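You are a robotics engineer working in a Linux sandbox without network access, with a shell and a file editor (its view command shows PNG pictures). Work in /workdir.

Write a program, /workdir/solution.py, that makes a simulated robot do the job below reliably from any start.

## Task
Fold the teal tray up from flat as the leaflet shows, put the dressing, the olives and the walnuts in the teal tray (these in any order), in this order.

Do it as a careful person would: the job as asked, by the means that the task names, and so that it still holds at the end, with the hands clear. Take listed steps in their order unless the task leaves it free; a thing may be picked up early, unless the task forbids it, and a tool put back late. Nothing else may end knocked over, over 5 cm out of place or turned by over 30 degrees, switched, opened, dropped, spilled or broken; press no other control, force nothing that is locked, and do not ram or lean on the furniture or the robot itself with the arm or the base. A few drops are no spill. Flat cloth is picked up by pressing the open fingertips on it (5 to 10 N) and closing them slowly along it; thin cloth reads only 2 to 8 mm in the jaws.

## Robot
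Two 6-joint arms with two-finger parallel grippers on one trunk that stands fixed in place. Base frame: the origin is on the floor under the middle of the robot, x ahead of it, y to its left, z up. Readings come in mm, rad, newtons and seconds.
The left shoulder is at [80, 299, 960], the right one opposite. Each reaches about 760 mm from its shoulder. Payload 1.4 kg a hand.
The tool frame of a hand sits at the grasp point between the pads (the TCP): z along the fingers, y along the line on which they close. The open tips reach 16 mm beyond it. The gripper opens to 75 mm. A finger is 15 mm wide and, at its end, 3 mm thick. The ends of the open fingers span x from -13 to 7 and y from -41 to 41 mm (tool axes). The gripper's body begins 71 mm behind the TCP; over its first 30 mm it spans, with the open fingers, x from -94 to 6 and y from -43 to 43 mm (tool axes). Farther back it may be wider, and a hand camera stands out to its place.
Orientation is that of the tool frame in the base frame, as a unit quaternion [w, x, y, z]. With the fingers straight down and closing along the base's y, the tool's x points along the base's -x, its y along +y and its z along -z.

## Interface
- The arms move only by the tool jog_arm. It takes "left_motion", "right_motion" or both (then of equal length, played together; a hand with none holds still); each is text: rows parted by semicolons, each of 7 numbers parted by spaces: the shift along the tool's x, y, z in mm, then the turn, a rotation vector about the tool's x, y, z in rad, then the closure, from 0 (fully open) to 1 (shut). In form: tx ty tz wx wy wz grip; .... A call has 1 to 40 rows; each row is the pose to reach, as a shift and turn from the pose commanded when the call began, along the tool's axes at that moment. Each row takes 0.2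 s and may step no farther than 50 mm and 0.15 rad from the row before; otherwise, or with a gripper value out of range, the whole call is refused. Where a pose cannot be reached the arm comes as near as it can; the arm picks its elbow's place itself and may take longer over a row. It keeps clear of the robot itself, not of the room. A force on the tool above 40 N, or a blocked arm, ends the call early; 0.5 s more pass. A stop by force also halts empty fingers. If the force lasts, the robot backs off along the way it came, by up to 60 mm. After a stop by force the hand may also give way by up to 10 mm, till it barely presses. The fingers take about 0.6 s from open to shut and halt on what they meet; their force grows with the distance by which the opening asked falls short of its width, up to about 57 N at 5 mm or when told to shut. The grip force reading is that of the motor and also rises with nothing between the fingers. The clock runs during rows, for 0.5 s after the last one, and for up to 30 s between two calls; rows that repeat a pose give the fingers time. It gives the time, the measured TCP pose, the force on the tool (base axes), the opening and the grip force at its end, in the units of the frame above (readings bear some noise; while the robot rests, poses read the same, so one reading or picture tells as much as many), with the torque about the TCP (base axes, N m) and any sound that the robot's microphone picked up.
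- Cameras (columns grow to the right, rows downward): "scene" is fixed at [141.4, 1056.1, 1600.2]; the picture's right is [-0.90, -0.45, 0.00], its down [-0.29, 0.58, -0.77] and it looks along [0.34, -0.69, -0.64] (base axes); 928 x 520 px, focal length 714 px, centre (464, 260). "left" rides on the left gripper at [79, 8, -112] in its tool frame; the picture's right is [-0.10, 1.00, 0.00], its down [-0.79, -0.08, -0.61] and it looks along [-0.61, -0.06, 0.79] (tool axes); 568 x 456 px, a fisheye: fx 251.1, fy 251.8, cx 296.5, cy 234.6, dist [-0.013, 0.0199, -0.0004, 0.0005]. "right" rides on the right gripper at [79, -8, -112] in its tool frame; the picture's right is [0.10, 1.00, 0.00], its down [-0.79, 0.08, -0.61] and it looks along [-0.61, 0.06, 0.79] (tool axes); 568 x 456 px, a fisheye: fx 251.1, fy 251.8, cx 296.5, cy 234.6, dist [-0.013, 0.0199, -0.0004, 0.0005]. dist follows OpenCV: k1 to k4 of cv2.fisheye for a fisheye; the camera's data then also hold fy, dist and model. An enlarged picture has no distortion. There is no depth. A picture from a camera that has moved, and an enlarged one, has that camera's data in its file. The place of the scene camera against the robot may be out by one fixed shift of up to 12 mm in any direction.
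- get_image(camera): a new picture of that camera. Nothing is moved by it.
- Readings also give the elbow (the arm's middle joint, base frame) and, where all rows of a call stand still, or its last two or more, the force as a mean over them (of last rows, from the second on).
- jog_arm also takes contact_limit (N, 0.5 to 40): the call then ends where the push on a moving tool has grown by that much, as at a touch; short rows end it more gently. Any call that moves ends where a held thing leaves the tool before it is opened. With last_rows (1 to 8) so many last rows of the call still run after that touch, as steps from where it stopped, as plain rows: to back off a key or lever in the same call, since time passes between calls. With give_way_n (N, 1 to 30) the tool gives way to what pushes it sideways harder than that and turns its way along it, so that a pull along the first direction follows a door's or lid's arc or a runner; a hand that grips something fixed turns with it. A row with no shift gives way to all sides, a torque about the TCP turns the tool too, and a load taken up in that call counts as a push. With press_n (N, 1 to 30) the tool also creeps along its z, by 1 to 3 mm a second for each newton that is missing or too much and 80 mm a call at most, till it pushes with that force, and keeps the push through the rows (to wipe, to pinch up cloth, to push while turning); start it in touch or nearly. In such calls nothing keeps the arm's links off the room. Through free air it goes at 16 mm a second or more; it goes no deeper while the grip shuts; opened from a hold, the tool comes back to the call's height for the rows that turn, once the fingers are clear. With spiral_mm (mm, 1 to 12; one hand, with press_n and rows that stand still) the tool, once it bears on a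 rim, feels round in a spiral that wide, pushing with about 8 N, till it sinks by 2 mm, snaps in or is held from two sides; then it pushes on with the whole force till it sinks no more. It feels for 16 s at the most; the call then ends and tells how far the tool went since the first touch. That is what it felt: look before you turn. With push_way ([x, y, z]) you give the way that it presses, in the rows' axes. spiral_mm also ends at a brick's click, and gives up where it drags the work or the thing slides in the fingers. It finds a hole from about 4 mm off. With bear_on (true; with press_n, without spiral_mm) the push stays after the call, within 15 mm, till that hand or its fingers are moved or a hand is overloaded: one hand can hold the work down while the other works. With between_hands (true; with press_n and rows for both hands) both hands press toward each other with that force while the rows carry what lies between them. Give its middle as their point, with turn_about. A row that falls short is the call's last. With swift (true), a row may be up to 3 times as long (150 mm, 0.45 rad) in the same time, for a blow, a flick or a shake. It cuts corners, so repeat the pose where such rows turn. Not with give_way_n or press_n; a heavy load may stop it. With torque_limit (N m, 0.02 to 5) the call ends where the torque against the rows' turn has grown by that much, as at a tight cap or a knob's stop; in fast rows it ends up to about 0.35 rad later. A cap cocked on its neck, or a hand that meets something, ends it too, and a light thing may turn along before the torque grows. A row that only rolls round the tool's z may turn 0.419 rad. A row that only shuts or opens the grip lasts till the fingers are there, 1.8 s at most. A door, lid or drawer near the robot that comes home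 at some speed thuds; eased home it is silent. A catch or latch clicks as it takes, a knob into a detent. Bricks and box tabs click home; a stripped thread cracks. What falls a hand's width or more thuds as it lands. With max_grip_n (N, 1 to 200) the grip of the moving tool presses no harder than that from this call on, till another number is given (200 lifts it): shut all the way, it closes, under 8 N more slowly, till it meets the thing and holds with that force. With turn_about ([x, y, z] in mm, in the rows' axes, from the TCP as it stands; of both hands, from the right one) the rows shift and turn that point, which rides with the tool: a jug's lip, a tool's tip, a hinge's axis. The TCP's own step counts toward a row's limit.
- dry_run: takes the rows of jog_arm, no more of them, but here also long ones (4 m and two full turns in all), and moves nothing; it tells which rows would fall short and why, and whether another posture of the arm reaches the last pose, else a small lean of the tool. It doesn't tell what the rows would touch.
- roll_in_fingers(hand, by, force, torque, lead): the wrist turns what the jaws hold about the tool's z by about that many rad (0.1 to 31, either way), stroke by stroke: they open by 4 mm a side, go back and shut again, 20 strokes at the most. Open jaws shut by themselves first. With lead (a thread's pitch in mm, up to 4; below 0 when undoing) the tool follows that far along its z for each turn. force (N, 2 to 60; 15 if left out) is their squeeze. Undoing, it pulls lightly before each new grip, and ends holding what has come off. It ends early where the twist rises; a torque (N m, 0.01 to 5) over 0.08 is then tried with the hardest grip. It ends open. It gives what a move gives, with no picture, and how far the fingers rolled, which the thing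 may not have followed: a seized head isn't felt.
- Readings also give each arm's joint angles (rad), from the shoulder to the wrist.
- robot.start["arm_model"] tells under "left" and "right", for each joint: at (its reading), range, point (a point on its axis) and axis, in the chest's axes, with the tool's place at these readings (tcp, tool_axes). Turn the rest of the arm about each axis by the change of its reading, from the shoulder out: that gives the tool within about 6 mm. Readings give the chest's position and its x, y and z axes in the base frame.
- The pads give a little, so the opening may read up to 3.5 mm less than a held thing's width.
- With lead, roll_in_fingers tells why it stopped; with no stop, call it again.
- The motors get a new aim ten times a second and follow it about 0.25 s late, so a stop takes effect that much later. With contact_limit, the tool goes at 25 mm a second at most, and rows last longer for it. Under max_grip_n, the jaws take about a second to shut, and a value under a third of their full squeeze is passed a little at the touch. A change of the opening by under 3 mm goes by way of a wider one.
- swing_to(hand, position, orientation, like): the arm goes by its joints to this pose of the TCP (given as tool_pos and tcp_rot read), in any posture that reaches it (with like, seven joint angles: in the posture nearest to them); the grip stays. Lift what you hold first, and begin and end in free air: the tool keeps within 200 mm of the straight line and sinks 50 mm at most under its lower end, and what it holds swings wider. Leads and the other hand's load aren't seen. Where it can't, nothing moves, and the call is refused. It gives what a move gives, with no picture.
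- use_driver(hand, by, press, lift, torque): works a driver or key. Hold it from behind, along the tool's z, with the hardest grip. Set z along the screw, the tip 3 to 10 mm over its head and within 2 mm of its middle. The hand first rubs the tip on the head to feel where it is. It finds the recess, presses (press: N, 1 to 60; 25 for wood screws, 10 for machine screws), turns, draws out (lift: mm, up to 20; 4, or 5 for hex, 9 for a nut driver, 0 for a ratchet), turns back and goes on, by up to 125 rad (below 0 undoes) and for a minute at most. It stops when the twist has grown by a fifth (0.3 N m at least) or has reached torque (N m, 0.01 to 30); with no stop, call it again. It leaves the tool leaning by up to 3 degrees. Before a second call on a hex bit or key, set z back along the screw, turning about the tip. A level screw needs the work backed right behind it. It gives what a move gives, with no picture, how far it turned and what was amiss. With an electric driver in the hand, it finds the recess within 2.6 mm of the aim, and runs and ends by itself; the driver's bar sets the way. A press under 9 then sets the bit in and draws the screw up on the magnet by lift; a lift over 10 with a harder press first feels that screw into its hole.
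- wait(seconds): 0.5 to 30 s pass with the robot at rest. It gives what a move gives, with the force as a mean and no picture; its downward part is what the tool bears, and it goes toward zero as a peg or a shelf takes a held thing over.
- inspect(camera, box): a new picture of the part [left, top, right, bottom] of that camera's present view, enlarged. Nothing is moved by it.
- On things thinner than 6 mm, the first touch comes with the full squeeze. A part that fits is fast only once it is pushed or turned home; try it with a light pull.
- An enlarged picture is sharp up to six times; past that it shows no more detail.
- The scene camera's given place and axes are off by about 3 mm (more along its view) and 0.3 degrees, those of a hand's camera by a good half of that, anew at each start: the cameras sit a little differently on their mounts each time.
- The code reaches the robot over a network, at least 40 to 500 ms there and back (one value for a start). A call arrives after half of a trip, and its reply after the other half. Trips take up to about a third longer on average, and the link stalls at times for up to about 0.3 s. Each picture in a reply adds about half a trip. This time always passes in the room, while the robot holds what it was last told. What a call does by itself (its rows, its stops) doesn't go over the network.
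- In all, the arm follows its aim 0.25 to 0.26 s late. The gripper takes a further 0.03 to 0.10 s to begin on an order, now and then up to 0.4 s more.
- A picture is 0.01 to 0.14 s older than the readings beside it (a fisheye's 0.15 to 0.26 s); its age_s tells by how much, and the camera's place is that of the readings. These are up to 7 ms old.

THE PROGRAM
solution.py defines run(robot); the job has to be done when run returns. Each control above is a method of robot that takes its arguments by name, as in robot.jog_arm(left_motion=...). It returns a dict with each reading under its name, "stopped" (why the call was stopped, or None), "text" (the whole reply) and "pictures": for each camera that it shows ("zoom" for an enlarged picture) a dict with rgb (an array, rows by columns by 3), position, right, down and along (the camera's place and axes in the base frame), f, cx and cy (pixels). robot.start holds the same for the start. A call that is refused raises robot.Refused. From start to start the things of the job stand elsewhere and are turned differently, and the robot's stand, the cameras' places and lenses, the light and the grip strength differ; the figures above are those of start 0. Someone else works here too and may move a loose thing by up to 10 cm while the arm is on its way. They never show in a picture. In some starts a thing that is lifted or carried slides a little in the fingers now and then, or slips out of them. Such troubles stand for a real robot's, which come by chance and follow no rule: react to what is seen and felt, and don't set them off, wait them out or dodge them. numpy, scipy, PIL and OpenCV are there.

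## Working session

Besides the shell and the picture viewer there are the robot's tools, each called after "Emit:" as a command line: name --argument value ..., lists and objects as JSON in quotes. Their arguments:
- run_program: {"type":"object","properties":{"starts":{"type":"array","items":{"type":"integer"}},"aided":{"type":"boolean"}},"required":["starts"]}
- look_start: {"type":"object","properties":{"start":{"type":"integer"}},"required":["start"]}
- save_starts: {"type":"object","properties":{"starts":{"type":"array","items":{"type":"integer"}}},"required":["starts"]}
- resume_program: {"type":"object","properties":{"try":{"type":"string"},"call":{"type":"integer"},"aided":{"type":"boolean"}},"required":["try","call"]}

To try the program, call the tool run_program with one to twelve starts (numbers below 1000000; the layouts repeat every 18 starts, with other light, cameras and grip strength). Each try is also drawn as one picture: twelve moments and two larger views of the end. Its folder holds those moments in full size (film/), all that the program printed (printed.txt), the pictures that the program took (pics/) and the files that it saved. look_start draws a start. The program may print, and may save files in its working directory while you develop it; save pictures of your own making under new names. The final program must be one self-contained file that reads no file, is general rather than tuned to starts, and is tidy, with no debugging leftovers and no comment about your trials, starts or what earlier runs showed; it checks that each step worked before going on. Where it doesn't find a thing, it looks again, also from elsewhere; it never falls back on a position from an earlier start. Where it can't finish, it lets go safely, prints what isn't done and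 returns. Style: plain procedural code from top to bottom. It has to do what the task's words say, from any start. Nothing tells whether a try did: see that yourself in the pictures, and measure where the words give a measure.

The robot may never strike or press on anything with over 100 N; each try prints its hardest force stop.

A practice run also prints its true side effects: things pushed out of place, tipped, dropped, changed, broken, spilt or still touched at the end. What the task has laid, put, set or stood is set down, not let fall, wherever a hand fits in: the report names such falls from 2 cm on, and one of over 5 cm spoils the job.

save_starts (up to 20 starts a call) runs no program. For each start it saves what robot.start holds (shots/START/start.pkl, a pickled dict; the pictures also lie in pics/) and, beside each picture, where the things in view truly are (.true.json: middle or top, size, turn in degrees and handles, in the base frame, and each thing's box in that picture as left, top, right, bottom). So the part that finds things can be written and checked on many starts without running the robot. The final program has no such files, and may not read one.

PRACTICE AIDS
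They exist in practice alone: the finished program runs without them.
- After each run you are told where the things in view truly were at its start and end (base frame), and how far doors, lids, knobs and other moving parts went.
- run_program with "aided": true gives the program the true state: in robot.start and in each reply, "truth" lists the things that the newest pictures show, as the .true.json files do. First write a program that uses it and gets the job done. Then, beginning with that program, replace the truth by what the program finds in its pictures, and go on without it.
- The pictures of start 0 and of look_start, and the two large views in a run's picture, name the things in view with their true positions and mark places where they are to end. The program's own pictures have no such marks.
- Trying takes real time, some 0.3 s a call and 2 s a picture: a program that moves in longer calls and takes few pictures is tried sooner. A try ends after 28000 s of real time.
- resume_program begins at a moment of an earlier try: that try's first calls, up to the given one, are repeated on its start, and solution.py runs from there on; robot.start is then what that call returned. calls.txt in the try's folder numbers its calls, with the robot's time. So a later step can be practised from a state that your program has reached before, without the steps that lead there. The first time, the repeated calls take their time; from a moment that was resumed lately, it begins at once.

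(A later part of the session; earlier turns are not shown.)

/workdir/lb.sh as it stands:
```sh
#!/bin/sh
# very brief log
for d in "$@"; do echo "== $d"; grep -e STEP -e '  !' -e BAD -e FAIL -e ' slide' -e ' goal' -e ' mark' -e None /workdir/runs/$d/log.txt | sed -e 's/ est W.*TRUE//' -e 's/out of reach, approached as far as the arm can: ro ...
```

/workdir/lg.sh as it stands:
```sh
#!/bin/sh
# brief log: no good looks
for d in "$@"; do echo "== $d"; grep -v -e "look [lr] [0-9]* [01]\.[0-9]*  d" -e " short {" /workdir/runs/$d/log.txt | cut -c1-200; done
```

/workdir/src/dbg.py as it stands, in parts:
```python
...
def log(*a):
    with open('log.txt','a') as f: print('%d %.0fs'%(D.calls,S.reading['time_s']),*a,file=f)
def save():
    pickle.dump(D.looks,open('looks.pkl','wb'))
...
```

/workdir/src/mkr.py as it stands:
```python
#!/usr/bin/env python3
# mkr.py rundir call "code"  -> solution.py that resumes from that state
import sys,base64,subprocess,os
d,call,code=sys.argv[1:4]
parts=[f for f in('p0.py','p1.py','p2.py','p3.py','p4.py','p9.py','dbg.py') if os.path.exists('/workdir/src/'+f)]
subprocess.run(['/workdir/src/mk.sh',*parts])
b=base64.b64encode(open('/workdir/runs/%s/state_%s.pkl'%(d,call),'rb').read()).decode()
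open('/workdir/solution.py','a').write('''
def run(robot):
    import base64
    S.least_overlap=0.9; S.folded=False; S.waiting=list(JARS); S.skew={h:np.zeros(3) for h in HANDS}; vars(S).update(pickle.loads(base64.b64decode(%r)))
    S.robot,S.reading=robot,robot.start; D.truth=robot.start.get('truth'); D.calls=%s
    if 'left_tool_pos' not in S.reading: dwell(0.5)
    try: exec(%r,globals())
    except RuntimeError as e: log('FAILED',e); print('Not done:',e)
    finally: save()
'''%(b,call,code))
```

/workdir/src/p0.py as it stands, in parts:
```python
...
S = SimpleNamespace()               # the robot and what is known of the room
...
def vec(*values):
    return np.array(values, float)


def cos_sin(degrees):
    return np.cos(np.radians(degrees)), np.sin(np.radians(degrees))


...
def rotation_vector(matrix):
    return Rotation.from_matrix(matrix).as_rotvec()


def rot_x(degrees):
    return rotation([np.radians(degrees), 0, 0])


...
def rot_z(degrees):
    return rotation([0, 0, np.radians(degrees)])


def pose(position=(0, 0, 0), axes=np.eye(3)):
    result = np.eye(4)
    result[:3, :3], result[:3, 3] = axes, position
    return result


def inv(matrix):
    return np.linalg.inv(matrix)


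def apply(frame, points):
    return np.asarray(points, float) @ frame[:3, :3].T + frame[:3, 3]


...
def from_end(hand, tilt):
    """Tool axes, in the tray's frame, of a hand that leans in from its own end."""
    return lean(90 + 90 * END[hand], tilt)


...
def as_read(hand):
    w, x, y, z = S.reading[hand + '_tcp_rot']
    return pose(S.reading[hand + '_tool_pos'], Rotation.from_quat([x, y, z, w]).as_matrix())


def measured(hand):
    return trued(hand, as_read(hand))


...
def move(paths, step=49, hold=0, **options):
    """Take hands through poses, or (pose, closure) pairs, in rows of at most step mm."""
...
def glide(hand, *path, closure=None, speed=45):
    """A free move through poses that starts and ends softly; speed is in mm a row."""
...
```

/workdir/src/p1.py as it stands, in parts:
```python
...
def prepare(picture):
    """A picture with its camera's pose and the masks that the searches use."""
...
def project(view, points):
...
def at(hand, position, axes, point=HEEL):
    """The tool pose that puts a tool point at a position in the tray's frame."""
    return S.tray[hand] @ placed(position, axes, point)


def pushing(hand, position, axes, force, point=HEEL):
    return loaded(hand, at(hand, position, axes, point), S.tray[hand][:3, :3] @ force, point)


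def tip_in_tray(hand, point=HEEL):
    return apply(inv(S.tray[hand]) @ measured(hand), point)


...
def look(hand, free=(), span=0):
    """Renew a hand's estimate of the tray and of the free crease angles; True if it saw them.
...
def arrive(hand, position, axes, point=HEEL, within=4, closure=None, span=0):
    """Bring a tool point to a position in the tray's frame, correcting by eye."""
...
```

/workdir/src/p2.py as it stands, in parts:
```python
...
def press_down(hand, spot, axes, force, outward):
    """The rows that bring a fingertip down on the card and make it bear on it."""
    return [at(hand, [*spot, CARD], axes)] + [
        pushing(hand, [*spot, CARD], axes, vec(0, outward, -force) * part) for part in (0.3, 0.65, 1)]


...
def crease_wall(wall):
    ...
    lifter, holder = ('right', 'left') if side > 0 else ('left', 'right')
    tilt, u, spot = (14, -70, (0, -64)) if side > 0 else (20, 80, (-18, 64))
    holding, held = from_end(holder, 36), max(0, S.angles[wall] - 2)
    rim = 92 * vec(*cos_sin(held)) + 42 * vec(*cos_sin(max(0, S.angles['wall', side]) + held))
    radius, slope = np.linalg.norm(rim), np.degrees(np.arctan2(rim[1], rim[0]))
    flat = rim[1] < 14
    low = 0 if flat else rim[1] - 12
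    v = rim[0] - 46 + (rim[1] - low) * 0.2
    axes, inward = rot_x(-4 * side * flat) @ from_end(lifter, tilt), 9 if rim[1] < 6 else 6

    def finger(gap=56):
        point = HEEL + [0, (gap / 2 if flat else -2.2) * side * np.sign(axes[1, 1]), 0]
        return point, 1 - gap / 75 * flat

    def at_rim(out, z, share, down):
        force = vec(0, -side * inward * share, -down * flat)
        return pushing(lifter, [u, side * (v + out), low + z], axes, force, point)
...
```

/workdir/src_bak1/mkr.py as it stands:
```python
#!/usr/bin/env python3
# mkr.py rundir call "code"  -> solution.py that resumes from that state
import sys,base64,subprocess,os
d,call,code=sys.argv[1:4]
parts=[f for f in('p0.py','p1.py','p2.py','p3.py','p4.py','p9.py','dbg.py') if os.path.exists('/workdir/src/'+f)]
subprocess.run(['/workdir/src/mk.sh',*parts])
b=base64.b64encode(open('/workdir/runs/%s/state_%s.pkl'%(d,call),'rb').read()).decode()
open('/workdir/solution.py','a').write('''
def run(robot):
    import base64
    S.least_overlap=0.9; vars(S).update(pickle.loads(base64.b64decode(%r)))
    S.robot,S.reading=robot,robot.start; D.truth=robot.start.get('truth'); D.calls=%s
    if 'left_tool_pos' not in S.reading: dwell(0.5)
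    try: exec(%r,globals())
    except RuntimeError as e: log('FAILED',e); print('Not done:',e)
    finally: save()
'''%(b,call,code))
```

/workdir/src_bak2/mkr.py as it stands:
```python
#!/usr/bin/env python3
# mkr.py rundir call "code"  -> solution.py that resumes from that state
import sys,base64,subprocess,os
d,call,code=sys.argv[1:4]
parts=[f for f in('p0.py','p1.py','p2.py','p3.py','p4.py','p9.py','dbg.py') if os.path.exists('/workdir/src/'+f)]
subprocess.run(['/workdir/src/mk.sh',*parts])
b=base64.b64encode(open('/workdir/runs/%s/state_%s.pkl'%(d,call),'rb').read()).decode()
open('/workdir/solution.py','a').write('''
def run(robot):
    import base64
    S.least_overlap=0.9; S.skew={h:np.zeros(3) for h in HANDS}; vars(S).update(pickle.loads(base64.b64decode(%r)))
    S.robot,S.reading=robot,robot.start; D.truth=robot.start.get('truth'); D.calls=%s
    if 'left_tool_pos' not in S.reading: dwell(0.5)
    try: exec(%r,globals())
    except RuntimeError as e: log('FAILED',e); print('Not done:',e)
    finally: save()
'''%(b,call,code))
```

```bash
cd /workdir/src; cat > x1.py <<'E'
tip=apply(as_read('right'),[4,0,16])
for cam in ('left','scene','right'):
    v=prepare(S.robot.get_image(camera=cam)['pictures'][cam])
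    p=project(v,tip); r=v.lens['f']*48/np.linalg.norm(v.pose[:3,3]-tip)
    z=S.robot.inspect(camera=cam,box=[int(p[0]-r),int(p[1]-r*.7),int(p[0]+r),int(p[1]+r*.7)])
    cv2.imwrite('z_%s.png'%cam,z['pictures']['zoom']['rgb'][...,::-1])
E
python3 mkr.py 073_start9 33 "$(cat x1.py)"
```

```text
(no output)
```

Emit:
resume_program --try "073_start9" --call 52 --aided true

```text
start 9: the program ran to its end; ended at 86 s after 6 calls; force stops 0; side effects: topping tray front is still touched; topping tray back is still touched; picture: runs/074_start9/film.png
truly, at the start (base frame, mm): teal tray middle [440.0, 118.0, 741.0], turned 82.0 degrees; dressing middle [433.0, -237.0, 796.0], turned 107.0 degrees; teal tray inside top [436.0, 118.0, 742.0], turned 82.0 degrees; olives middle [462.0, -163.0, 790.0], turned 115.0 degrees; walnuts middle [491.0, -88.0, 783.0], turned 123.0 degrees; teal tray back wall middle [373.0, 127.0, 741.0], turned to -0.0 degrees (shut 90.0, open 0.0); teal tray left back ear middle [359.0, 5.0, 741.0], turned to 0.0 degrees (shut 90.0, open 0.0); teal tray left outer wall middle [423.0, -8.0, 741.0], turned to -0.0 degrees (shut 90.0, open 0.0); teal tray right back ear middle [392.0, 248.0, 741.0], turned to -0.0 degrees (shut 90.0, open 0.0); teal tray left wall top middle [419.0, -31.0, 741.0], turned to 0.0 degrees (shut 90.0, open 0.0); teal tray left inner wall middle [416.0, -54.0, 741.0], turned to 0.0 degrees (shut 90.0, open 0.0); teal tray front wall middle [506.0, 109.0, 741.0], turned to -0.0 degrees (shut 90.0, open 0.0); teal tray right outer wall middle [457.0, 244.0, 741.0], turned to 0.0 degrees (shut 90.0, open 0.0); teal tray left front ear middle [488.0, -12.0, 741.0], turned to 0.0 degrees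 (shut 90.0, open 0.0); teal tray right wall top middle [460.0, 267.0, 741.0], turned to -0.0 degrees (shut 90.0, open 0.0); teal tray right inner wall middle [463.0, 289.0, 741.0], turned to -0.0 degrees (shut 90.0, open 0.0)
truly, at the end (base frame, mm): teal tray middle [425.0, 186.0, 741.0], turned 93.0 degrees; dressing middle [433.0, -237.0, 796.0], turned 107.0 degrees; teal tray inside top [421.0, 186.0, 742.0], turned 93.0 degrees; olives middle [462.0, -163.0, 790.0], turned 115.0 degrees; teal tray front wall middle [492.0, 190.0, 741.0], turned to 0.1 degrees (shut 90.0, open 0.0); teal tray left back ear middle [367.0, 60.0, 741.0], turned to 0.3 degrees (shut 90.0, open 0.0); teal tray back wall middle [358.0, 183.0, 741.0], turned to -0.2 degrees (shut 90.0, open 0.0); teal tray left outer wall middle [432.0, 59.0, 741.0], turned to 0.2 degrees (shut 90.0, open 0.0); teal tray left wall top middle [433.0, 36.0, 741.0], turned to 1.1 degrees (shut 90.0, open 0.0); teal tray right front ear middle [484.0, 312.0, 741.0], turned to 0.2 degrees (shut 90.0, open 0.0); teal tray left inner wall middle [434.0, 14.0, 742.0], turned to 0.0 degrees (shut 90.0, open 0.0); teal tray right outer wall middle [419.0, 313.0, 741.0], turned to 0.1 degrees (shut 90.0, open 0.0); teal tray left front ear middle [497.0, 67.0, 741.0], turned to 0.3 degrees (shut 90.0, open 0.0); teal tray right wall top middle [418.0, 336.0, 741.0], turned to 0.7 degrees (shut 90.0, open 0.0); teal tray right back ear middle [354.0, 305.0, 741.0], turned to 0.6 degrees (shut 90.0, open 0.0); teal tray right inner wall middle [416.0, 359.0, 741.0], turned to -0.0 degrees (shut 90.0, open 0.0)
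truly, parts that move: teal tray back wall turns from 90 (shut) to 0 (open) degrees: -0 at the start, -0.2 to 0.3 on the way, -0.2 at the end; teal tray left back ear turns from 90 (shut) to 0 (open) degrees: 0 at the start, 0 to 0.3 on the way, 0.3 at the end; teal tray left outer wall turns from 90 (shut) to 0 (open) degrees: -0 at the start, -0.1 to 0.2 on the way, 0.2 at the end; teal tray right back ear turns from 90 (shut) to 0 (open) degrees: -0 at the start, -0 to 0.7 on the way, 0.6 at the end; teal tray left wall top turns from 90 (shut) to 0 (open) degrees: 0 at the start, 0 to 1.1 on the way, 1.1 at the end; teal tray left inner wall turns from 90 (shut) to 0 (open) degrees: 0 at the start, 0 to 0 on the way, 0 at the end; teal tray front wall turns from 90 (shut) to 0 (open) degrees: -0 at the start, -0 to 0.3 on the way, 0.1 at the end; teal tray right outer wall turns from 90 (shut) to 0 (open) degrees: 0 at the start, 0 to 0.2 on the way, 0.1 at the end
```

```bash
cd /workdir; d=runs/$(ls runs | tail -1); python3 - <<E
from PIL import Image
import numpy as np
ims=[Image.open('$d/z_%s.png'%c) for c in('left','scene','right')]; print([m.size for m in ims])
o=Image.new('RGB',(1600,1120))
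for i,m in enumerate(ims): o.paste(Image.fromarray((255*(np.array(m.resize((800,560)))/255)**.6).astype('uint8')),((i%2)*800,(i//2)*560))
o.save('/tmp/v.png')
E
```

```text
[(568, 568), (928, 520), (568, 568)]
```

View /tmp/v.png

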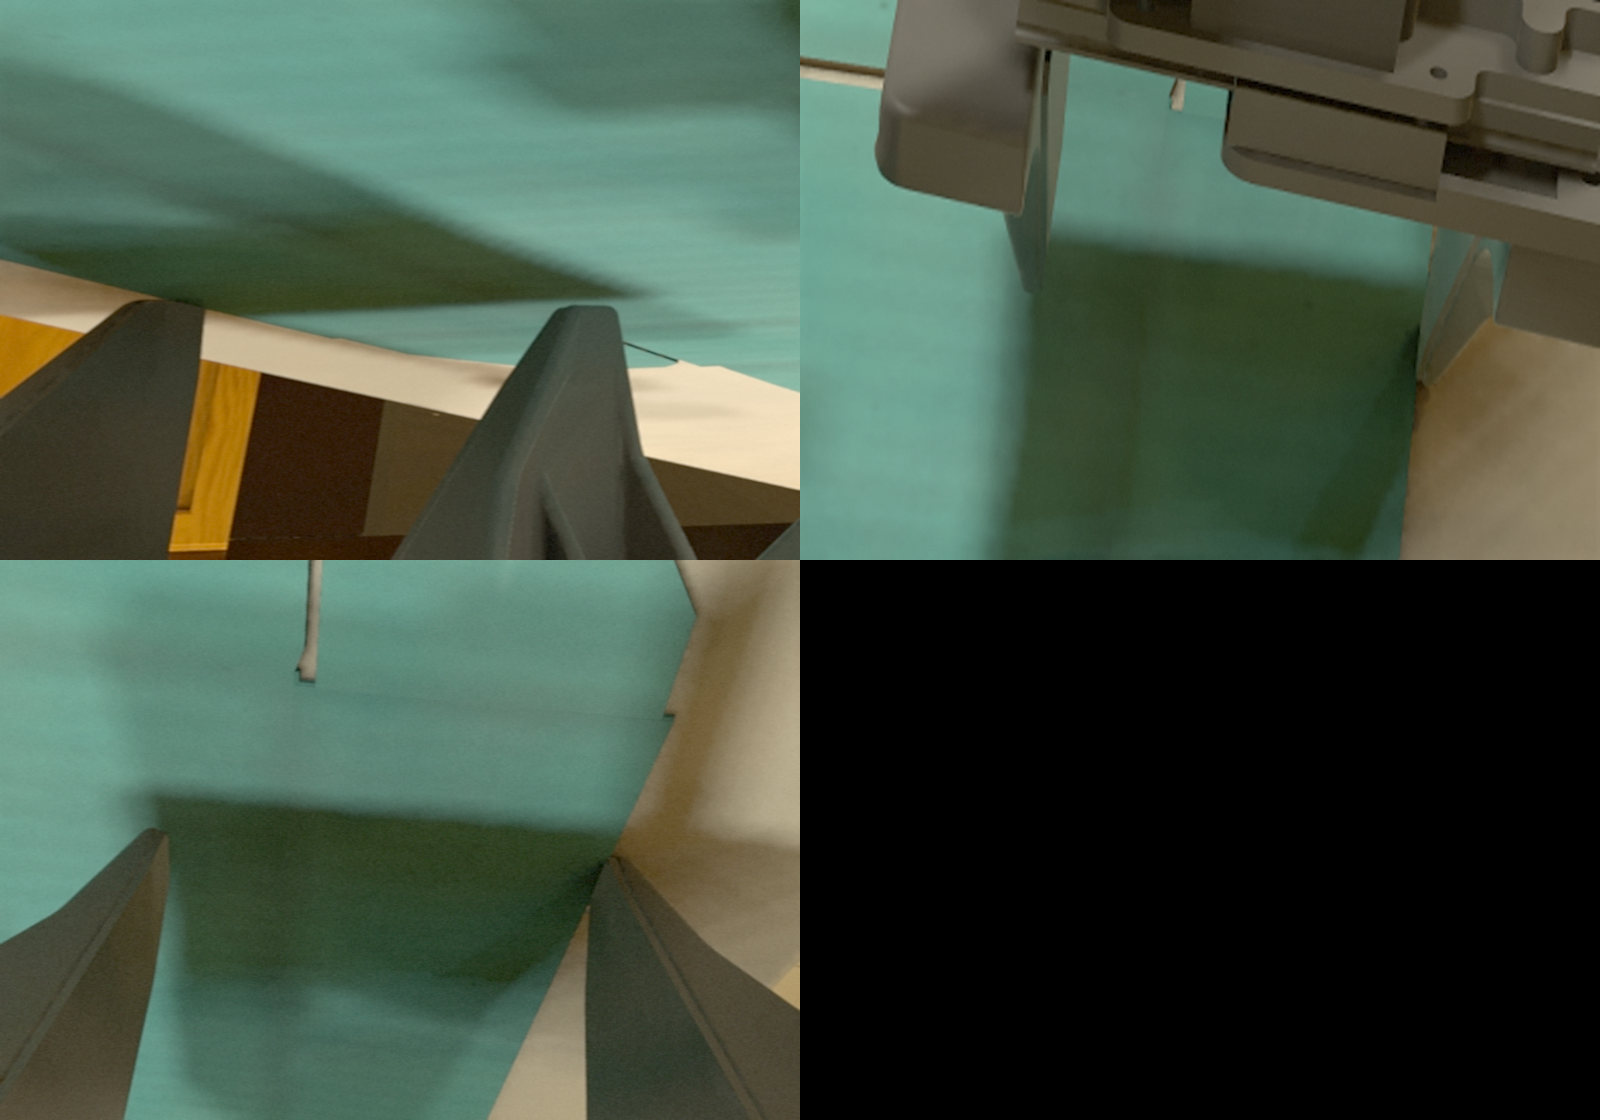

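```bash
cd /workdir/src; cat > x1.py <<'E'
def trial(yaw=0,ramp=0,gap=0,tilt=14,inward=9,u=-70,press=14):
    side=1; lifter,holder='right','left'
    axes=rot_z(yaw)@rot_x(-ramp)@from_end(lifter,tilt); sg=np.sign(axes[1,1])
    point = vec(4,(gap/2 if gap else -2.2)*sg,16.5)
    glide(lifter,at(lifter,[u,98,20],axes,point),closure=1-gap/75)
    arrive(lifter,[u,91,5],axes,point,within=1.5)
    def at_rim(out,z,i,d): return pushing(lifter,[u,88+out,z],axes,vec(0,-i,-d),point)
    move({lifter:[at_rim(3,3,0,0),at_rim(2,0,0,0),at_rim(2,0,0,10)]})
    sunk=np.clip(tip_in_tray(lifter,point)[2],-4,3)
    nudges = [(5, 7), (9, 7), (13, 7), (13, 7), (9, 10), (5, press), (5, press), (9, 11)]
    move({lifter: [at_rim(0,sunk,i,d) for i,d in nudges]})
    p0=tip_in_tray(lifter,point); R=(inv(S.tray[lifter])@measured(lifter))[:3,:3]; e=np.degrees(rotation_vector(R@axes.T))
    def swung(a,axes=axes):
        c,s=cos_sin(a); return pushing(lifter,[u,134*c-46,134*s+sunk],axes,vec(0,-inward,0),point)
    move({lifter:[at_rim(0,sunk,inward,d) for d in (8,5,3,1)]+[swung(a) for a in (0.7,2,4,6.5,9,12)]})
    p=tip_in_tray(lifter,point)
    log('TRIAL yaw',yaw,'r',ramp,'gap',gap,'t',tilt,p0,e,p,'HELD' if p[1]>73 else '-')
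    move({lifter:[at(lifter,[u,92,35],axes,point),at(lifter,[u,100,30],axes,point)]})
spot=(0,-64); holding=from_end('left',36)
glide('right', at('right', [-70,105, 55], from_end('right',14)), closure=1)
arrive('left', [*spot, 45], holding, within=30, closure=1, span=150)
arrive('left', [*spot, 8], holding, within=3)
look('right',span=45)
move({'left':press_down('left',spot,holding,30,5)})
for k in range(2):
  for yaw in (0,12,-8):
    trial(yaw,4,56); trial(yaw,0,0)
  trial(12,2,70); trial(24,4,56); trial(24,0,0); trial(12,-6,0); trial(12,4,56,tilt=28)
E
python3 mkr.py 073_start9 33 "$(cat x1.py)"
```

```text
(no output)
```

Emit:
resume_program --try "073_start9" --call 33 --aided true

```text
start 9: the program ran to its end; ended at 384 s after 224 calls; force stops 0; side effects: topping tray front is still touched; picture: runs/075_start9/film.png
truly, at the start (base frame, mm): teal tray middle [440.0, 118.0, 741.0], turned 82.0 degrees; dressing middle [433.0, -237.0, 796.0], turned 107.0 degrees; teal tray inside top [436.0, 118.0, 742.0], turned 82.0 degrees; olives middle [462.0, -163.0, 790.0], turned 115.0 degrees; walnuts middle [491.0, -88.0, 783.0], turned 123.0 degrees; teal tray back wall middle [373.0, 127.0, 741.0], turned to -0.0 degrees (shut 90.0, open 0.0); teal tray left back ear middle [359.0, 5.0, 741.0], turned to 0.0 degrees (shut 90.0, open 0.0); teal tray left outer wall middle [423.0, -8.0, 741.0], turned to -0.0 degrees (shut 90.0, open 0.0); teal tray right back ear middle [392.0, 248.0, 741.0], turned to -0.0 degrees (shut 90.0, open 0.0); teal tray left wall top middle [419.0, -31.0, 741.0], turned to 0.0 degrees (shut 90.0, open 0.0); teal tray left inner wall middle [416.0, -54.0, 741.0], turned to 0.0 degrees (shut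 90.0, open 0.0); teal tray front wall middle [506.0, 109.0, 741.0], turned to -0.0 degrees (shut 90.0, open 0.0); teal tray right outer wall middle [457.0, 244.0, 741.0], turned to 0.0 degrees (shut 90.0, open 0.0); teal tray left front ear middle [488.0, -12.0, 741.0], turned to 0.0 degrees (shut 90.0, open 0.0); teal tray right wall top middle [460.0, 267.0, 741.0], turned to -0.0 degrees (shut 90.0, open 0.0); teal tray right inner wall middle [463.0, 289.0, 741.0], turned to -0.0 degrees (shut 90.0, open 0.0)
truly, at the end (base frame, mm): teal tray middle [427.0, 185.0, 741.0], turned 95.0 degrees; dressing middle [433.0, -237.0, 796.0], turned 107.0 degrees; teal tray inside top [423.0, 185.0, 742.0], turned 95.0 degrees; olives middle [462.0, -163.0, 790.0], turned 115.0 degrees; walnuts middle [491.0, -88.0, 783.0], turned 123.0 degrees; teal tray front wall middle [493.0, 191.0, 741.0], turned to 0.1 degrees (shut 90.0, open 0.0); teal tray left back ear middle [372.0, 57.0, 742.0], turned to 0.3 degrees (shut 90.0, open 0.0); teal tray back wall middle [360.0, 179.0, 742.0], turned to 0.9 degrees (shut 90.0, open 0.0); teal tray left outer wall middle [437.0, 58.0, 741.0], turned to 0.2 degrees (shut 90.0, open 0.0); teal tray right front ear middle [481.0, 313.0, 741.0], turned to 0.4 degrees (shut 90.0, open 0.0); teal tray left wall top middle [440.0, 35.0, 741.0], turned to 0.7 degrees (shut 90.0, open 0.0); teal tray left inner wall middle [441.0, 13.0, 742.0], turned to -0.0 degrees (shut 90.0, open 0.0); teal tray right outer wall middle [416.0, 311.0, 741.0], turned to 0.3 degrees (shut 90.0, open 0.0); teal tray left front ear middle [502.0, 68.0, 741.0], turned to 0.4 degrees (shut 90.0, open 0.0); teal tray right wall top middle [414.0, 335.0,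 741.0], turned to 0.5 degrees (shut 90.0, open 0.0); teal tray right back ear middle [351.0, 301.0, 742.0], turned to 0.4 degrees (shut 90.0, open 0.0)
truly, parts that move: teal tray back wall turns from 90 (shut) to 0 (open) degrees: -0 at the start, -0.5 to 3.6 on the way, 0.9 at the end; teal tray left back ear turns from 90 (shut) to 0 (open) degrees: 0 at the start, 0 to 0.3 on the way, 0.3 at the end; teal tray left outer wall turns from 90 (shut) to 0 (open) degrees: -0 at the start, -0.1 to 0.3 on the way, 0.2 at the end; teal tray right back ear turns from 90 (shut) to 0 (open) degrees: -0 at the start, -0 to 0.7 on the way, 0.4 at the end; teal tray left wall top turns from 90 (shut) to 0 (open) degrees: 0 at the start, 0 to 1.1 on the way, 0.7 at the end; teal tray left inner wall turns from 90 (shut) to 0 (open) degrees: 0 at the start, 0 to 0 on the way, -0 at the end; teal tray front wall turns from 90 (shut) to 0 (open) degrees: -0 at the start, -0.1 to 10.3 on the way, 0.1 at the end; teal tray right outer wall turns from 90 (shut) to 0 (open) degrees: 0 at the start, 0 to 0.3 on the way, 0.3 at the end
```

```bash
cd /workdir; ./lg.sh $(ls runs | tail -1) | cut -c1-120
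```

```text
== 075_start9
53 85s TRIAL yaw 0 r 4 gap 56 t 14 [-74.  85.  -1.] [-1.  1. -0.] [-73.  82.  27.] HELD
66 102s TRIAL yaw 0 r 0 gap 0 t 14 [-74.  85.  -1.] [-1.  1. -0.] [-74.  82.  25.] HELD
75 116s TRIAL yaw 12 r 4 gap 56 t 14 [-72.  86.  -2.] [-0.  1. -0.] [-71.  83.  23.] HELD
82 127s TRIAL yaw 12 r 0 gap 0 t 14 [-72.  87.  -2.] [-0.  0. -0.] [-71.  83.  24.] HELD
91 141s TRIAL yaw -8 r 4 gap 56 t 14 [-74.  86.  -2.] [-1.  1.  0.] [-65.  53.  29.] -
98 152s TRIAL yaw -8 r 0 gap 0 t 14 [-72.  86.  -2.] [-0.  1.  0.] [-66.  59.  29.] -
105 164s TRIAL yaw 12 r 2 gap 70 t 14 [-72.  86.  -2.] [-1.  1.  0.] [-72.  83.  26.] HELD
114 177s TRIAL yaw 24 r 4 gap 56 t 14 [-72.  86.  -1.] [-0.  0. -0.] [-71.  83.  25.] HELD
121 188s TRIAL yaw 24 r 0 gap 0 t 14 [-73.  88.  -2.] [-0.  1. -0.] [-72.  84.  26.] HELD
128 200s TRIAL yaw 12 r -6 gap 0 t 14 [-72.  87.  -2.] [-0.  1.  0.] [-71.  83.  24.] HELD
141 218s TRIAL yaw 12 r 4 gap 56 t 28 [-75.  85.  -2.] [-0.  1. -0.] [-73.  82.  26.] HELD
154 236s TRIAL yaw 0 r 4 gap 56 t 14 [-74.  84.  -1.] [-1.  1. -0.] [-73.  81.  27.] HELD
163 249s TRIAL yaw 0 r 0 gap 0 t 14 [-73.  86.  -1.] [-1.  0.  0.] [-73.  83.  24.] HELD
172 263s TRIAL yaw 12 r 4 gap 56 t 14 [-72.  86.  -0.] [-0.  1. -0.] [-72.  82.  26.] HELD
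185 280s TRIAL yaw 12 r 0 gap 0 t 14 [-72.  86.  -1.] [-0.  0. -0.] [-72.  83.  26.] HELD
198 298s TRIAL yaw -8 r 4 gap 56 t 14 [-73.  85.  -2.] [-1.  1.  0.] [-64.  54.  30.] -
209 313s TRIAL yaw -8 r 0 gap 0 t 14 [-74.  86.  -2.] [-1.  1. -0.] [-68.  58.  30.] -
218 326s TRIAL yaw 12 r 2 gap 70 t 14 [-72.  86.  -2.] [-0.  0. -0.] [-71.  83.  26.] HELD
229 342s TRIAL yaw 24 r 4 gap 56 t 14 [-68.  56.   2.] [-8. -0.  1.] [-65.  51.  32.] -
238 355s TRIAL yaw 24 r 0 gap 0 t 14 [-72.  87.  -1.] [-0.  0. -0.] [-72.  83.  26.] HELD
247 369s TRIAL yaw 12 r -6 gap 0 t 14 [-73.  86.  -2.] [-1.  1. -0.] [-72.  83.  25.] HELD
256 383s TRIAL yaw 12 r 4 gap 56 t 28 [-74.  87.  -2.] [-0.  1. -0.] [-73.  83.  25.] HELD
```

```bash
cd /workdir; sed -i 's/axes, inward = rot_x(-4 \* side \* flat) @ from_end(lifter, tilt), 9 if rim\[1\] < 6 else 6/axes = rot_z(14 * flat) @ rot_x(-4 * side * flat) @ from_end(lifter, tilt)\n    inward = 9 if rim[1] < 6 else 6/' src/p2.py; sed -n '/^1[2-9][0-9] /p' runs/073_start1/log.txt | grep -e STEP -e top -e ' 80 ' -e BAD -e '=' | cut -c1-170; echo; ./lb.sh 073_start7 | cut -c1-140
```

```text
120 217s    look l 195 0.97  d3 [69.  2. 86.] [1. 1.] w-=36/37 w+=22/24
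120 217s STEP ('wall', 1) est W 36 22 |0 0 o0 t0 i0 |0 0 o0 t0 i0 TRUE (348 147 y96 t0) W 37 24
125 224s    look l 118 0.97  d3 [  72. -108.   66.] [1. 1.] w-=39/37
128 232s    80 l [ 56. -41.  27.] c [ 55. -19.  27.] F [ 1. -5.  0.] g 0.0 
133 246s    top l [ 53. -14.  12.] c [62. 10.  6.] F [-1. -3.  7.] g 0.0 
140 257s    look l 161 0.97  d2 [69. -1. 83.] [1. 1.] w-=98/95 w+=23/24 e+-=-37/-38 e--=0/-38
140 257s STEP ('wall', -1) est W 98 23 |-37 0 o0 t0 i0 |0 0 o0 t0 i0 TRUE (348 147 y96 t0) W 95 24 |-38 0 o0 t1 i-0 |-38 0 o0 t1 i-0
145 265s    look r 86 0.95  d5 [-69. 108.  62.] [-2.  3.] w+=24/24
148 273s    80 r [-57.  38.  31.] c [-55.  24.  41.] F [-1.  4.  0.] g 0.0 
151 286s    top r [-55.  15.  16.] c [-67.  19.   6.] F [-2.  2.  7.] g 0.0 
158 297s    look l 130 0.96  d2 [69. -0. 85.] [1. 1.] w-=98/95 w+=89/89 e++=-12/-13 e-+=0/-13
158 297s STEP ('wall', 1) est W 98 89 |-37 -12 o0 t0 i0 |0 0 o0 t0 i0 TRUE (348 148 y96 t0) W 95 89 |-38 -13 o0 t1 i-0 |-38 -13 o0 t1 i-0
173 323s    look l 136 0.96  d4 [66.  1. 84.] [2. 1.] w-=97/95 w+=89/89 e++=-12/-13 e+-=-38/-38 e-+=0/-13 e--=0/-38
179 336s    look r 106 0.90 BAD d5 [-35.  44.  64.] [-3.  3.] 
181 338s    look r 98 0.89 BAD d5 [-37.  43.  60.] [-3.  3.] 
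183 340s    look r 104 0.89 BAD d4 [-37.  42.  60.] [-3.  3.] 

== 073_start7
3 5s goal 158.0 345 140 (329 133 y44 t0) W -0 -0
5 8s slide [15. 12. -0.] 52.91686314837513 (329 133 y44 t0) W -0 -0
19 36s   ! ['stopped in row 3 (left hand): the force on the tool passed its limit at 56 N (the readings are from after the stop); the comman
22 43s slide [ 2.  0. -0.] 8.656038175004326 (341 144 y88 t0) W 0 0
39 72s slide [-3. -2. -0.] 1.2480719012349653 (346 145 y95 t0) W 0 0
63 118s STEP ('wall', -1) (350 143 y97 t0) W 32 1
83 155s STEP ('wall', 1) (349 144 y97 t0) W 37 21
102 195s STEP ('wall', -1) (349 144 y97 t0) W 87 21 |-9 0 o0 t1 i-0 |-9 0 o0 t1 i-0
120 235s STEP ('wall', 1) (349 144 y97 t0) W 87 87 |-9 -9 o0 t1 i-0 |-9 -9 o0 t1 i-0
121 240s mark bring [-1. -2. -0.] -16.319597841578513 (349 144 y97 t0) W 87 87 |-9 -9 o0 t1 i-0 |-9 -9 o0 t1 i-0
135 260s mark bring [-3.  0. -0.] 1.6454538915895114 (347 142 y80 t0) W 87 87 |-9 -9 o0 t1 i-0 |-9 -9 o1 t1 i-0
153 292s   ! ["left hand  (row 8: the arm would meet the robot's body; short by 5.0 mm and 0.0 rad)"]
162 310s STEP ('ear', 1, 1) (352 139 y79 t0) W 87 87 |-9 42 o-0 t1 i-0 |-9 -9 o1 t1 i-0
187 361s STEP ('ear', 1, -1) (355 137 y79 t0) W 87 87 |80 42 o1 t1 i-0 |-9 -9 o1 t1 i-0
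188 365s mark bring [-4.  5.  0.] 182.49470462698105 (355 137 y79 t0) W 87 87 |80 42 o1 t1 i-0 |-9 -9 o1 t1 i-0
202 394s mark bring [-3. 14. -0.] 1.9311838472122531 (358 134 y80 t0) W 87 87 |80 42 o0 t1 i-0 |-9 -9 o1 t1 i-0
232 459s STEP ('ear', 1, 1) (359 134 y80 t0) W 87 88 |-9 98 o1 t1 i-0 |42 80 o0 t1 i-0
255 507s STEP ('ear', 1, -1) (365 133 y79 t0) W 87 87 |79 98 o1 t1 i-0 |42 79 o0 t1 i-0
256 511s mark bring [-12.   9.   0.] 1.7839919155730541 (365 133 y79 t0) W 87 87 |79 98 o1 t1 i-0 |42 79 o0 t1 i-0
272 548s STEP ('outer', 1) (364 134 y79 t0) W 83 88 |78 98 o32 t1 i1 |42 79 o0 t1 i-0
299 608s   ! ['heard: click']
307 623s STEP ('outer', 1) (367 134 y79 t0) W 86 89 |89 89 o89 t91 i88 |42 79 o0 t1 i-0
308 628s mark bring [-15.   9.   0.] 182.51012951639473 (367 134 y79 t0) W 86 89 |89 89 o89 t91 i88 |42 79 o0 t1 i-0
322 656s mark bring [-2. 18. -0.] 1.1745834732528806 (357 131 y81 t0) W 86 90 |89 89 o89 t91 i88 |42 79 o1 t1 i-0
341 705s STEP ('outer', 1) (358 134 y80 t0) W 90 92 |79 42 o0 t18 i1 |89 89 o89 t91 i88
357 742s STEP ('outer', 1) (361 137 y81 t0) W 90 92 |79 42 o0 t19 i1 |89 89 o89 t91 i88
373 780s STEP ('outer', 1) (364 140 y81 t0) W 90 92 |79 42 o1 t19 i1 |89 89 o89 t91 i88
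389 819s STEP ('outer', 1) (369 143 y81 t0) W 90 92 |79 42 o0 t19 i1 |89 89 o89 t91 i88
407 859s STEP ('outer', 1) (373 142 y81 t0) W 90 92 |79 42 o1 t23 i1 |89 89 o89 t91 i88
423 897s STEP ('outer', 1) (378 146 y81 t0) W 90 92 |79 42 o0 t23 i1 |89 89 o89 t91 i88
```

```bash
cd /workdir; ./lb.sh 073_start17 | cut -c1-140; grep -e jar -e grip -e survey runs/073_start17/log.txt | cut -c1-200
```

```text
== 073_start17
5 8s goal 258.0 365.0 140 (442 24 y144 t0) W -0 -0
7 11s slide [-79. 114.   0.] -50.41596100805222 (442 24 y144 t0) W -0 -0
19 30s slide [-45.  20.   0.] -49.1803123960851 (410 117 y143 t0) W 0 0
33 55s   ! ['stopped in row 4 (right hand): the force on the tool passed its limit at 46 N (the readings are from after the stop); the comma
36 62s slide [ -3. -14.   0.] -3.7294081147459366 (366 149 y97 t0) W 0 0
46 74s slide [-1. -2.  0.] -3.7807003070864766 (364 136 y97 t0) W 0 0
70 117s STEP ('wall', -1) (364 136 y97 t0) W 0 0
94 155s STEP ('wall', -1) (365 135 y97 t0) W -0 1
112 187s STEP ('wall', -1) (368 135 y98 t0) W 30 1
132 220s STEP ('wall', 1) (367 135 y97 t0) W 35 24
151 256s STEP ('wall', -1) (367 134 y97 t0) W 86 24
169 293s STEP ('wall', 1) (368 132 y97 t0) W 86 88 |-0 -11 o0 t1 i-0 |-0 -11 o0 t1 i-0
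170 298s mark bring [-18.   7.   0.] -18.741480332314154 (368 132 y97 t0) W 86 88 |-0 -11 o0 t1 i-0 |-0 -11 o0 t1 i-0
182 315s mark bring [-5. -4.  0.] 0.6050434802935172 (352 139 y78 t0) W 86 87 |-0 -11 o-0 t1 i-0 |-0 -11 o1 t1 i-0
205 363s STEP ('ear', 1, 1) (353 138 y78 t0) W 85 88 |-0 97 o1 t1 i-0 |-0 -11 o1 t1 i-0
228 407s STEP ('ear', 1, -1) (359 138 y77 t0) W 86 88 |92 97 o0 t1 i-0 |-0 -11 o1 t1 i-0
229 411s mark bring [-8.  0.  0.] 182.2414233818016 (359 138 y77 t0) W 86 88 |92 97 o0 t1 i-0 |-0 -11 o1 t1 i-0
243 437s mark bring [ -9. -12.   0.] 1.0157475824116773 (361 149 y78 t0) W 86 88 |92 97 o0 t1 i-0 |-0 -11 o1 t1 i-0
269 493s STEP ('ear', 1, 1) (360 150 y78 t0) W 88 86 |-11 97 o1 t1 i-0 |97 91 o0 t1 i-0
291 536s STEP ('ear', 1, -1) (362 148 y77 t0) W 88 86 |92 97 o1 t1 i-0 |97 91 o0 t1 i-0
292 540s mark bring [-11.  -9.   0.] 1.7550706862721057 (362 148 y77 t0) W 88 86 |92 97 o1 t1 i-0 |97 91 o0 t1 i-0
308 576s STEP ('outer', 1) (364 150 y78 t0) W 88 86 |91 97 o27 t1 i1 |97 91 o0 t1 i-0
333 627s   ! ['heard: click']
343 646s STEP ('outer', 1) (367 148 y77 t0) W 87 90 |89 89 o89 t90 i89 |97 91 o0 t1 i-0
344 650s mark bring [-15.  -8.   0.] 182.36681218756723 (367 148 y77 t0) W 87 90 |89 89 o89 t90 i89 |97 91 o0 t1 i-0
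358 677s mark bring [-6. -7.  0.] 0.6504340595610643 (360 150 y78 t0) W 87 91 |89 89 o89 t90 i89 |97 91 o0 t1 i-0
377 722s STEP ('outer', 1) (360 151 y78 t0) W 91 91 |91 97 o27 t1 i1 |89 89 o89 t90 i89
404 777s   ! ['heard: click']
412 792s STEP ('outer', 1) (362 150 y77 t0) W 91 90 |89 89 o89 t91 i88 |89 89 o89 t90 i89
417 803s mark dressing (362 150 y77 t0) W 91 90 |89 89 o89 t91 i88 |89 89 o89 t90 i89
431 832s    look r 13 0.82 BAD d88 [148.  15. 145.] [-3.  5.] 
434 836s mark olives (362 150 y77 t0) W 91 90 |89 89 o89 t91 i88 |89 89 o89 t90 i89
438 842s    jar olives true [ 597. -301.  828.] seen-prior None seen-true None
441 846s    look r 0 0.00 BAD d0 [-417. -302.  194.] [-3.  5.] 
444 849s mark olives (362 150 y77 t0) W 91 90 |89 89 o89 t91 i88 |89 89 o89 t90 i89
448 854s    jar olives true [ 597. -301.  828.] seen-prior None seen-true None
451 858s    look r 0 0.00 BAD d0 [-415. -300.  191.] [-3.  5.] 
454 862s mark olives (362 150 y77 t0) W 91 90 |89 89 o89 t91 i88 |89 89 o89 t90 i89
458 867s    jar olives true [ 597. -301.  828.] seen-prior None seen-true None
461 871s    look r 0 0.00 BAD d0 [-416. -301.  191.] [-3.  5.] 
464 875s mark olives (362 150 y77 t0) W 91 90 |89 89 o89 t91 i88 |89 89 o89 t90 i89
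468 880s    jar olives true [ 597. -301.  828.] seen-prior None seen-true None
471 884s    look r 0 0.00 BAD d0 [-418. -300.  190.] [-3.  5.] 
474 888s mark olives (362 150 y77 t0) W 91 90 |89 89 o89 t91 i88 |89 89 o89 t90 i89
478 893s    jar olives true [ 597. -301.  828.] seen-prior None seen-true None
481 897s    look r 0 0.00 BAD d0 [-414. -301.  192.] [-3.  5.] 
484 900s mark olives (362 150 y77 t0) W 91 90 |89 89 o89 t91 i88 |89 89 o89 t90 i89
488 906s    jar olives true [ 597. -301.  828.] seen-prior None seen-true None
491 910s    look r 0 0.00 BAD d0 [-417. -300.  193.] [-3.  5.] 
494 913s mark olives (362 150 y77 t0) W 91 90 |89 89 o89 t91 i88 |89 89 o89 t90 i89
498 918s    jar olives true [ 597. -301.  828.] seen-prior None seen-true None
501 922s    look r 0 0.00 BAD d0 [-417. -299.  191.] [-3.  5.] 
504 926s mark olives (362 150 y77 t0) W 91 90 |89 89 o89 t91 i88 |89 89 o89 t90 i89
508 931s    jar olives true [ 597. -301.  828.] seen-prior None seen-true None
511 935s    look r 0 0.00 BAD d0 [-417. -300.  192.] [-3.  5.] 
514 939s mark olives (362 150 y77 t0) W 91 90 |89 89 o89 t91 i88 |89 89 o89 t90 i89
518 944s    jar olives true [ 597. -301.  828.] seen-prior None seen-true None
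521 948s    look r 0 0.00 BAD d0 [-417. -301.  193.] [-3.  5.] 
3 5s survey {'dressing': array([-4.,  4., -3.])}
5 8s survey {'dressing': array([-4.,  4., -3.]), 'olives': array([ 5., -5., 11.]), 'walnuts': array([25., -8.,  1.])}
417 803s survey {'dressing': array([  2.,  15., -13.]), 'olives': array([-6., 16., -8.]), 'walnuts': array([-15.,  21.,  -1.])}
419 806s    jar dressing true [ 527. -262.  840.] seen-prior [  7. -12.  19.] seen-true [9. 3. 6.]
421 808s    jar dressing true [ 527. -262.  840.] seen-prior [-1. -0.  2.] seen-true [8. 2. 8.]
423 813s   grip dressing tcp [ 537. -259.  826.] c [ 537. -260.  825.] F [-1.  0.  1.] g 46.5 ([527.0, -262.0, 796.0], 0, array([-364., -253.,   56.]))
425 820s   grip dressing tcp [328.  98. 930.] c [329.  98. 933.] F [-1. -2. -2.] g 46.5 ([338.0, 72.0, 897.0], 2, array([-81.,   6., 157.]))
428 827s   grip dressing tcp [361. 231. 821.] c [361. 231. 821.] F [1. 1. 5.] g 46.5 ([373.0, 202.0, 786.0], 1, array([53.,  1., 46.]))
432 832s   grip dressing tcp [358. 223. 920.] c [358. 223. 920.] F [-2. -4. -2.] g 61.6 ([373.0, 201.0, 786.0], 0, array([52.,  1., 46.]))
434 836s survey {'dressing': array([-2.,  6.,  3.]), 'olives': array([3., 4., 1.]), 'walnuts': array([ 9.,  2., -3.])}
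436 840s    jar olives true [ 597. -301.  828.] seen-prior [ 4. -6.  4.] seen-true [ 7. -2.  5.]
438 842s    jar olives true [ 597. -301.  828.] seen-prior None seen-true None
438 842s   grip olives tcp [ 548. -303.  864.] c [ 548. -303.  864.] F [-1.  1. -0.] g 72.0 ([597.0, -301.0, 790.0], 0, array([-387., -330.,   50.]))
442 846s   grip olives tcp [ 550. -303.  965.] c [ 550. -303.  965.] F [-2.  0. -1.] g 72.0 ([597.0, -301.0, 790.0], 0, array([-387., -330.,   50.]))
444 849s survey {'olives': array([ 8., -2.,  2.]), 'walnuts': array([15.,  3., -6.])}
446 853s    jar olives true [ 597. -301.  828.] seen-prior [-2. -0.  3.] seen-true [ 6. -2.  5.]
448 854s    jar olives true [ 597. -301.  828.] seen-prior None seen-true None
448 854s   grip olives tcp [ 547. -303.  862.] c [ 547. -303.  862.] F [ 1.  0. -0.] g 72.0 ([597.0, -301.0, 790.0], 0, array([-387., -330.,   50.]))
452 858s   grip olives tcp [ 548. -301.  961.] c [ 548. -301.  961.] F [ 0.  0. -0.] g 72.0 ([597.0, -301.0, 790.0], 0, array([-387., -330.,   50.]))
454 862s survey {'olives': array([8., 0., 2.]), 'walnuts': array([17.,  2., -9.])}
456 865s    jar olives true [ 597. -301.  828.] seen-prior [-2. -2.  3.] seen-true [ 6. -2.  5.]
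458 867s    jar olives true [ 597. -301.  828.] seen-prior None seen-true None
458 867s   grip olives tcp [ 550. -303.  864.] c [ 550. -303.  864.] F [-0.  0.  1.] g 72.0 ([597.0, -301.0, 790.0], 0, array([-387., -330.,   50.]))
462 871s   grip olives tcp [ 549. -302.  962.] c [ 549. -302.  962.] F [-0.  1.  0.] g 72.0 ([597.0, -301.0, 790.0], 0, array([-387., -330.,   50.]))
464 875s survey {'olives': array([ 8., -1.,  2.]), 'walnuts': array([15.,  2., -7.])}
466 878s    jar olives true [ 597. -301.  828.] seen-prior [-2. -2.  3.] seen-true [ 6. -2.  5.]
468 880s    jar olives true [ 597. -301.  828.] seen-prior None seen-true None
468 880s   grip olives tcp [ 547. -305.  864.] c [ 547. -305.  864.] F [-0.  1.  1.] g 72.0 ([597.0, -301.0, 790.0], 0, array([-387., -330.,   50.]))
472 884s   grip olives tcp [ 548. -303.  960.] c [ 548. -303.  960.] F [-1.  0.  0.] g 72.0 ([597.0, -301.0, 790.0], 0, array([-387., -330.,   50.]))
474 888s survey {'olives': array([ 8., -1.,  2.]), 'walnuts': array([10.,  5., -2.])}
476 891s    jar olives true [ 597. -301.  828.] seen-prior [-2. -1.  3.] seen-true [ 7. -2.  5.]
478 893s    jar olives true [ 597. -301.  828.] seen-prior None seen-true None
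478 893s   grip olives tcp [ 549. -302.  864.] c [ 549. -302.  864.] F [-2. -0.  0.] g 72.0 ([597.0, -301.0, 790.0], 0, array([-387., -330.,   50.]))
482 897s   grip olives tcp [ 549. -301.  963.] c [ 549. -301.  963.] F [-5.  0. -2.] g 72.0 ([597.0, -301.0, 790.0], 0, array([-387., -330.,   50.]))
484 900s survey {'olives': array([ 7., -1.,  2.]), 'walnuts': array([13.,  2., -7.])}
486 904s    jar olives true [ 597. -301.  828.] seen-prior [-3. -2.  4.] seen-true [ 4. -2.  6.]
488 906s    jar olives true [ 597. -301.  828.] seen-prior None seen-true None
488 906s   grip olives tcp [ 546. -302.  864.] c [ 546. -302.  864.] F [0. 1. 0.] g 72.0 ([597.0, -301.0, 790.0], 0, array([-387., -330.,   50.]))
492 910s   grip olives tcp [ 548. -303.  963.] c [ 548. -303.  963.] F [-1.  1. -1.] g 72.0 ([597.0, -301.0, 790.0], 0, array([-387., -330.,   50.]))
494 913s survey {'olives': array([ 8., -1.,  2.]), 'walnuts': array([19.,  1., -9.])}
496 917s    jar olives true [ 597. -301.  828.] seen-prior [-2. -1.  3.] seen-true [ 7. -2.  5.]
498 918s    jar olives true [ 597. -301.  828.] seen-prior None seen-true None
498 918s   grip olives tcp [ 546. -302.  863.] c [ 546. -302.  863.] F [-0.  0.  0.] g 72.0 ([597.0, -301.0, 790.0], 0, array([-387., -330.,   50.]))
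502 922s   grip olives tcp [ 547. -303.  962.] c [ 547. -303.  962.] F [2. 0. 1.] g 72.0 ([597.0, -301.0, 790.0], 0, array([-387., -330.,   50.]))
504 926s survey {'olives': array([ 6., -2.,  4.]), 'walnuts': array([17.,  0., -8.])}
506 929s    jar olives true [ 597. -301.  828.] seen-prior [-0.  0.  1.] seen-true [ 6. -2.  5.]
508 931s    jar olives true [ 597. -301.  828.] seen-prior None seen-true None
508 931s   grip olives tcp [ 547. -302.  865.] c [ 547. -302.  865.] F [0. 0. 2.] g 72.0 ([597.0, -301.0, 790.0], 0, array([-387., -330.,   50.]))
512 935s   grip olives tcp [ 548. -303.  963.] c [ 548. -303.  963.] F [-0.  2. -1.] g 72.0 ([597.0, -301.0, 790.0], 0, array([-387., -330.,   50.]))
514 939s survey {'olives': array([ 8., -2.,  3.]), 'walnuts': array([10.,  5., -2.])}
516 942s    jar olives true [ 597. -301.  828.] seen-prior [-2. -0.  2.] seen-true [ 6. -2.  5.]
518 944s    jar olives true [ 597. -301.  828.] seen-prior None seen-true None
518 944s   grip olives tcp [ 548. -304.  866.] c [ 548. -304.  866.] F [0. 1. 0.] g 72.0 ([597.0, -301.0, 790.0], 0, array([-387., -330.,   50.]))
522 948s   grip olives tcp [ 549. -303.  963.] c [ 549. -303.  963.] F [ 0. -0. -0.] g 72.0 ([597.0, -301.0, 790.0], 0, array([-387., -330.,   50.]))
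```

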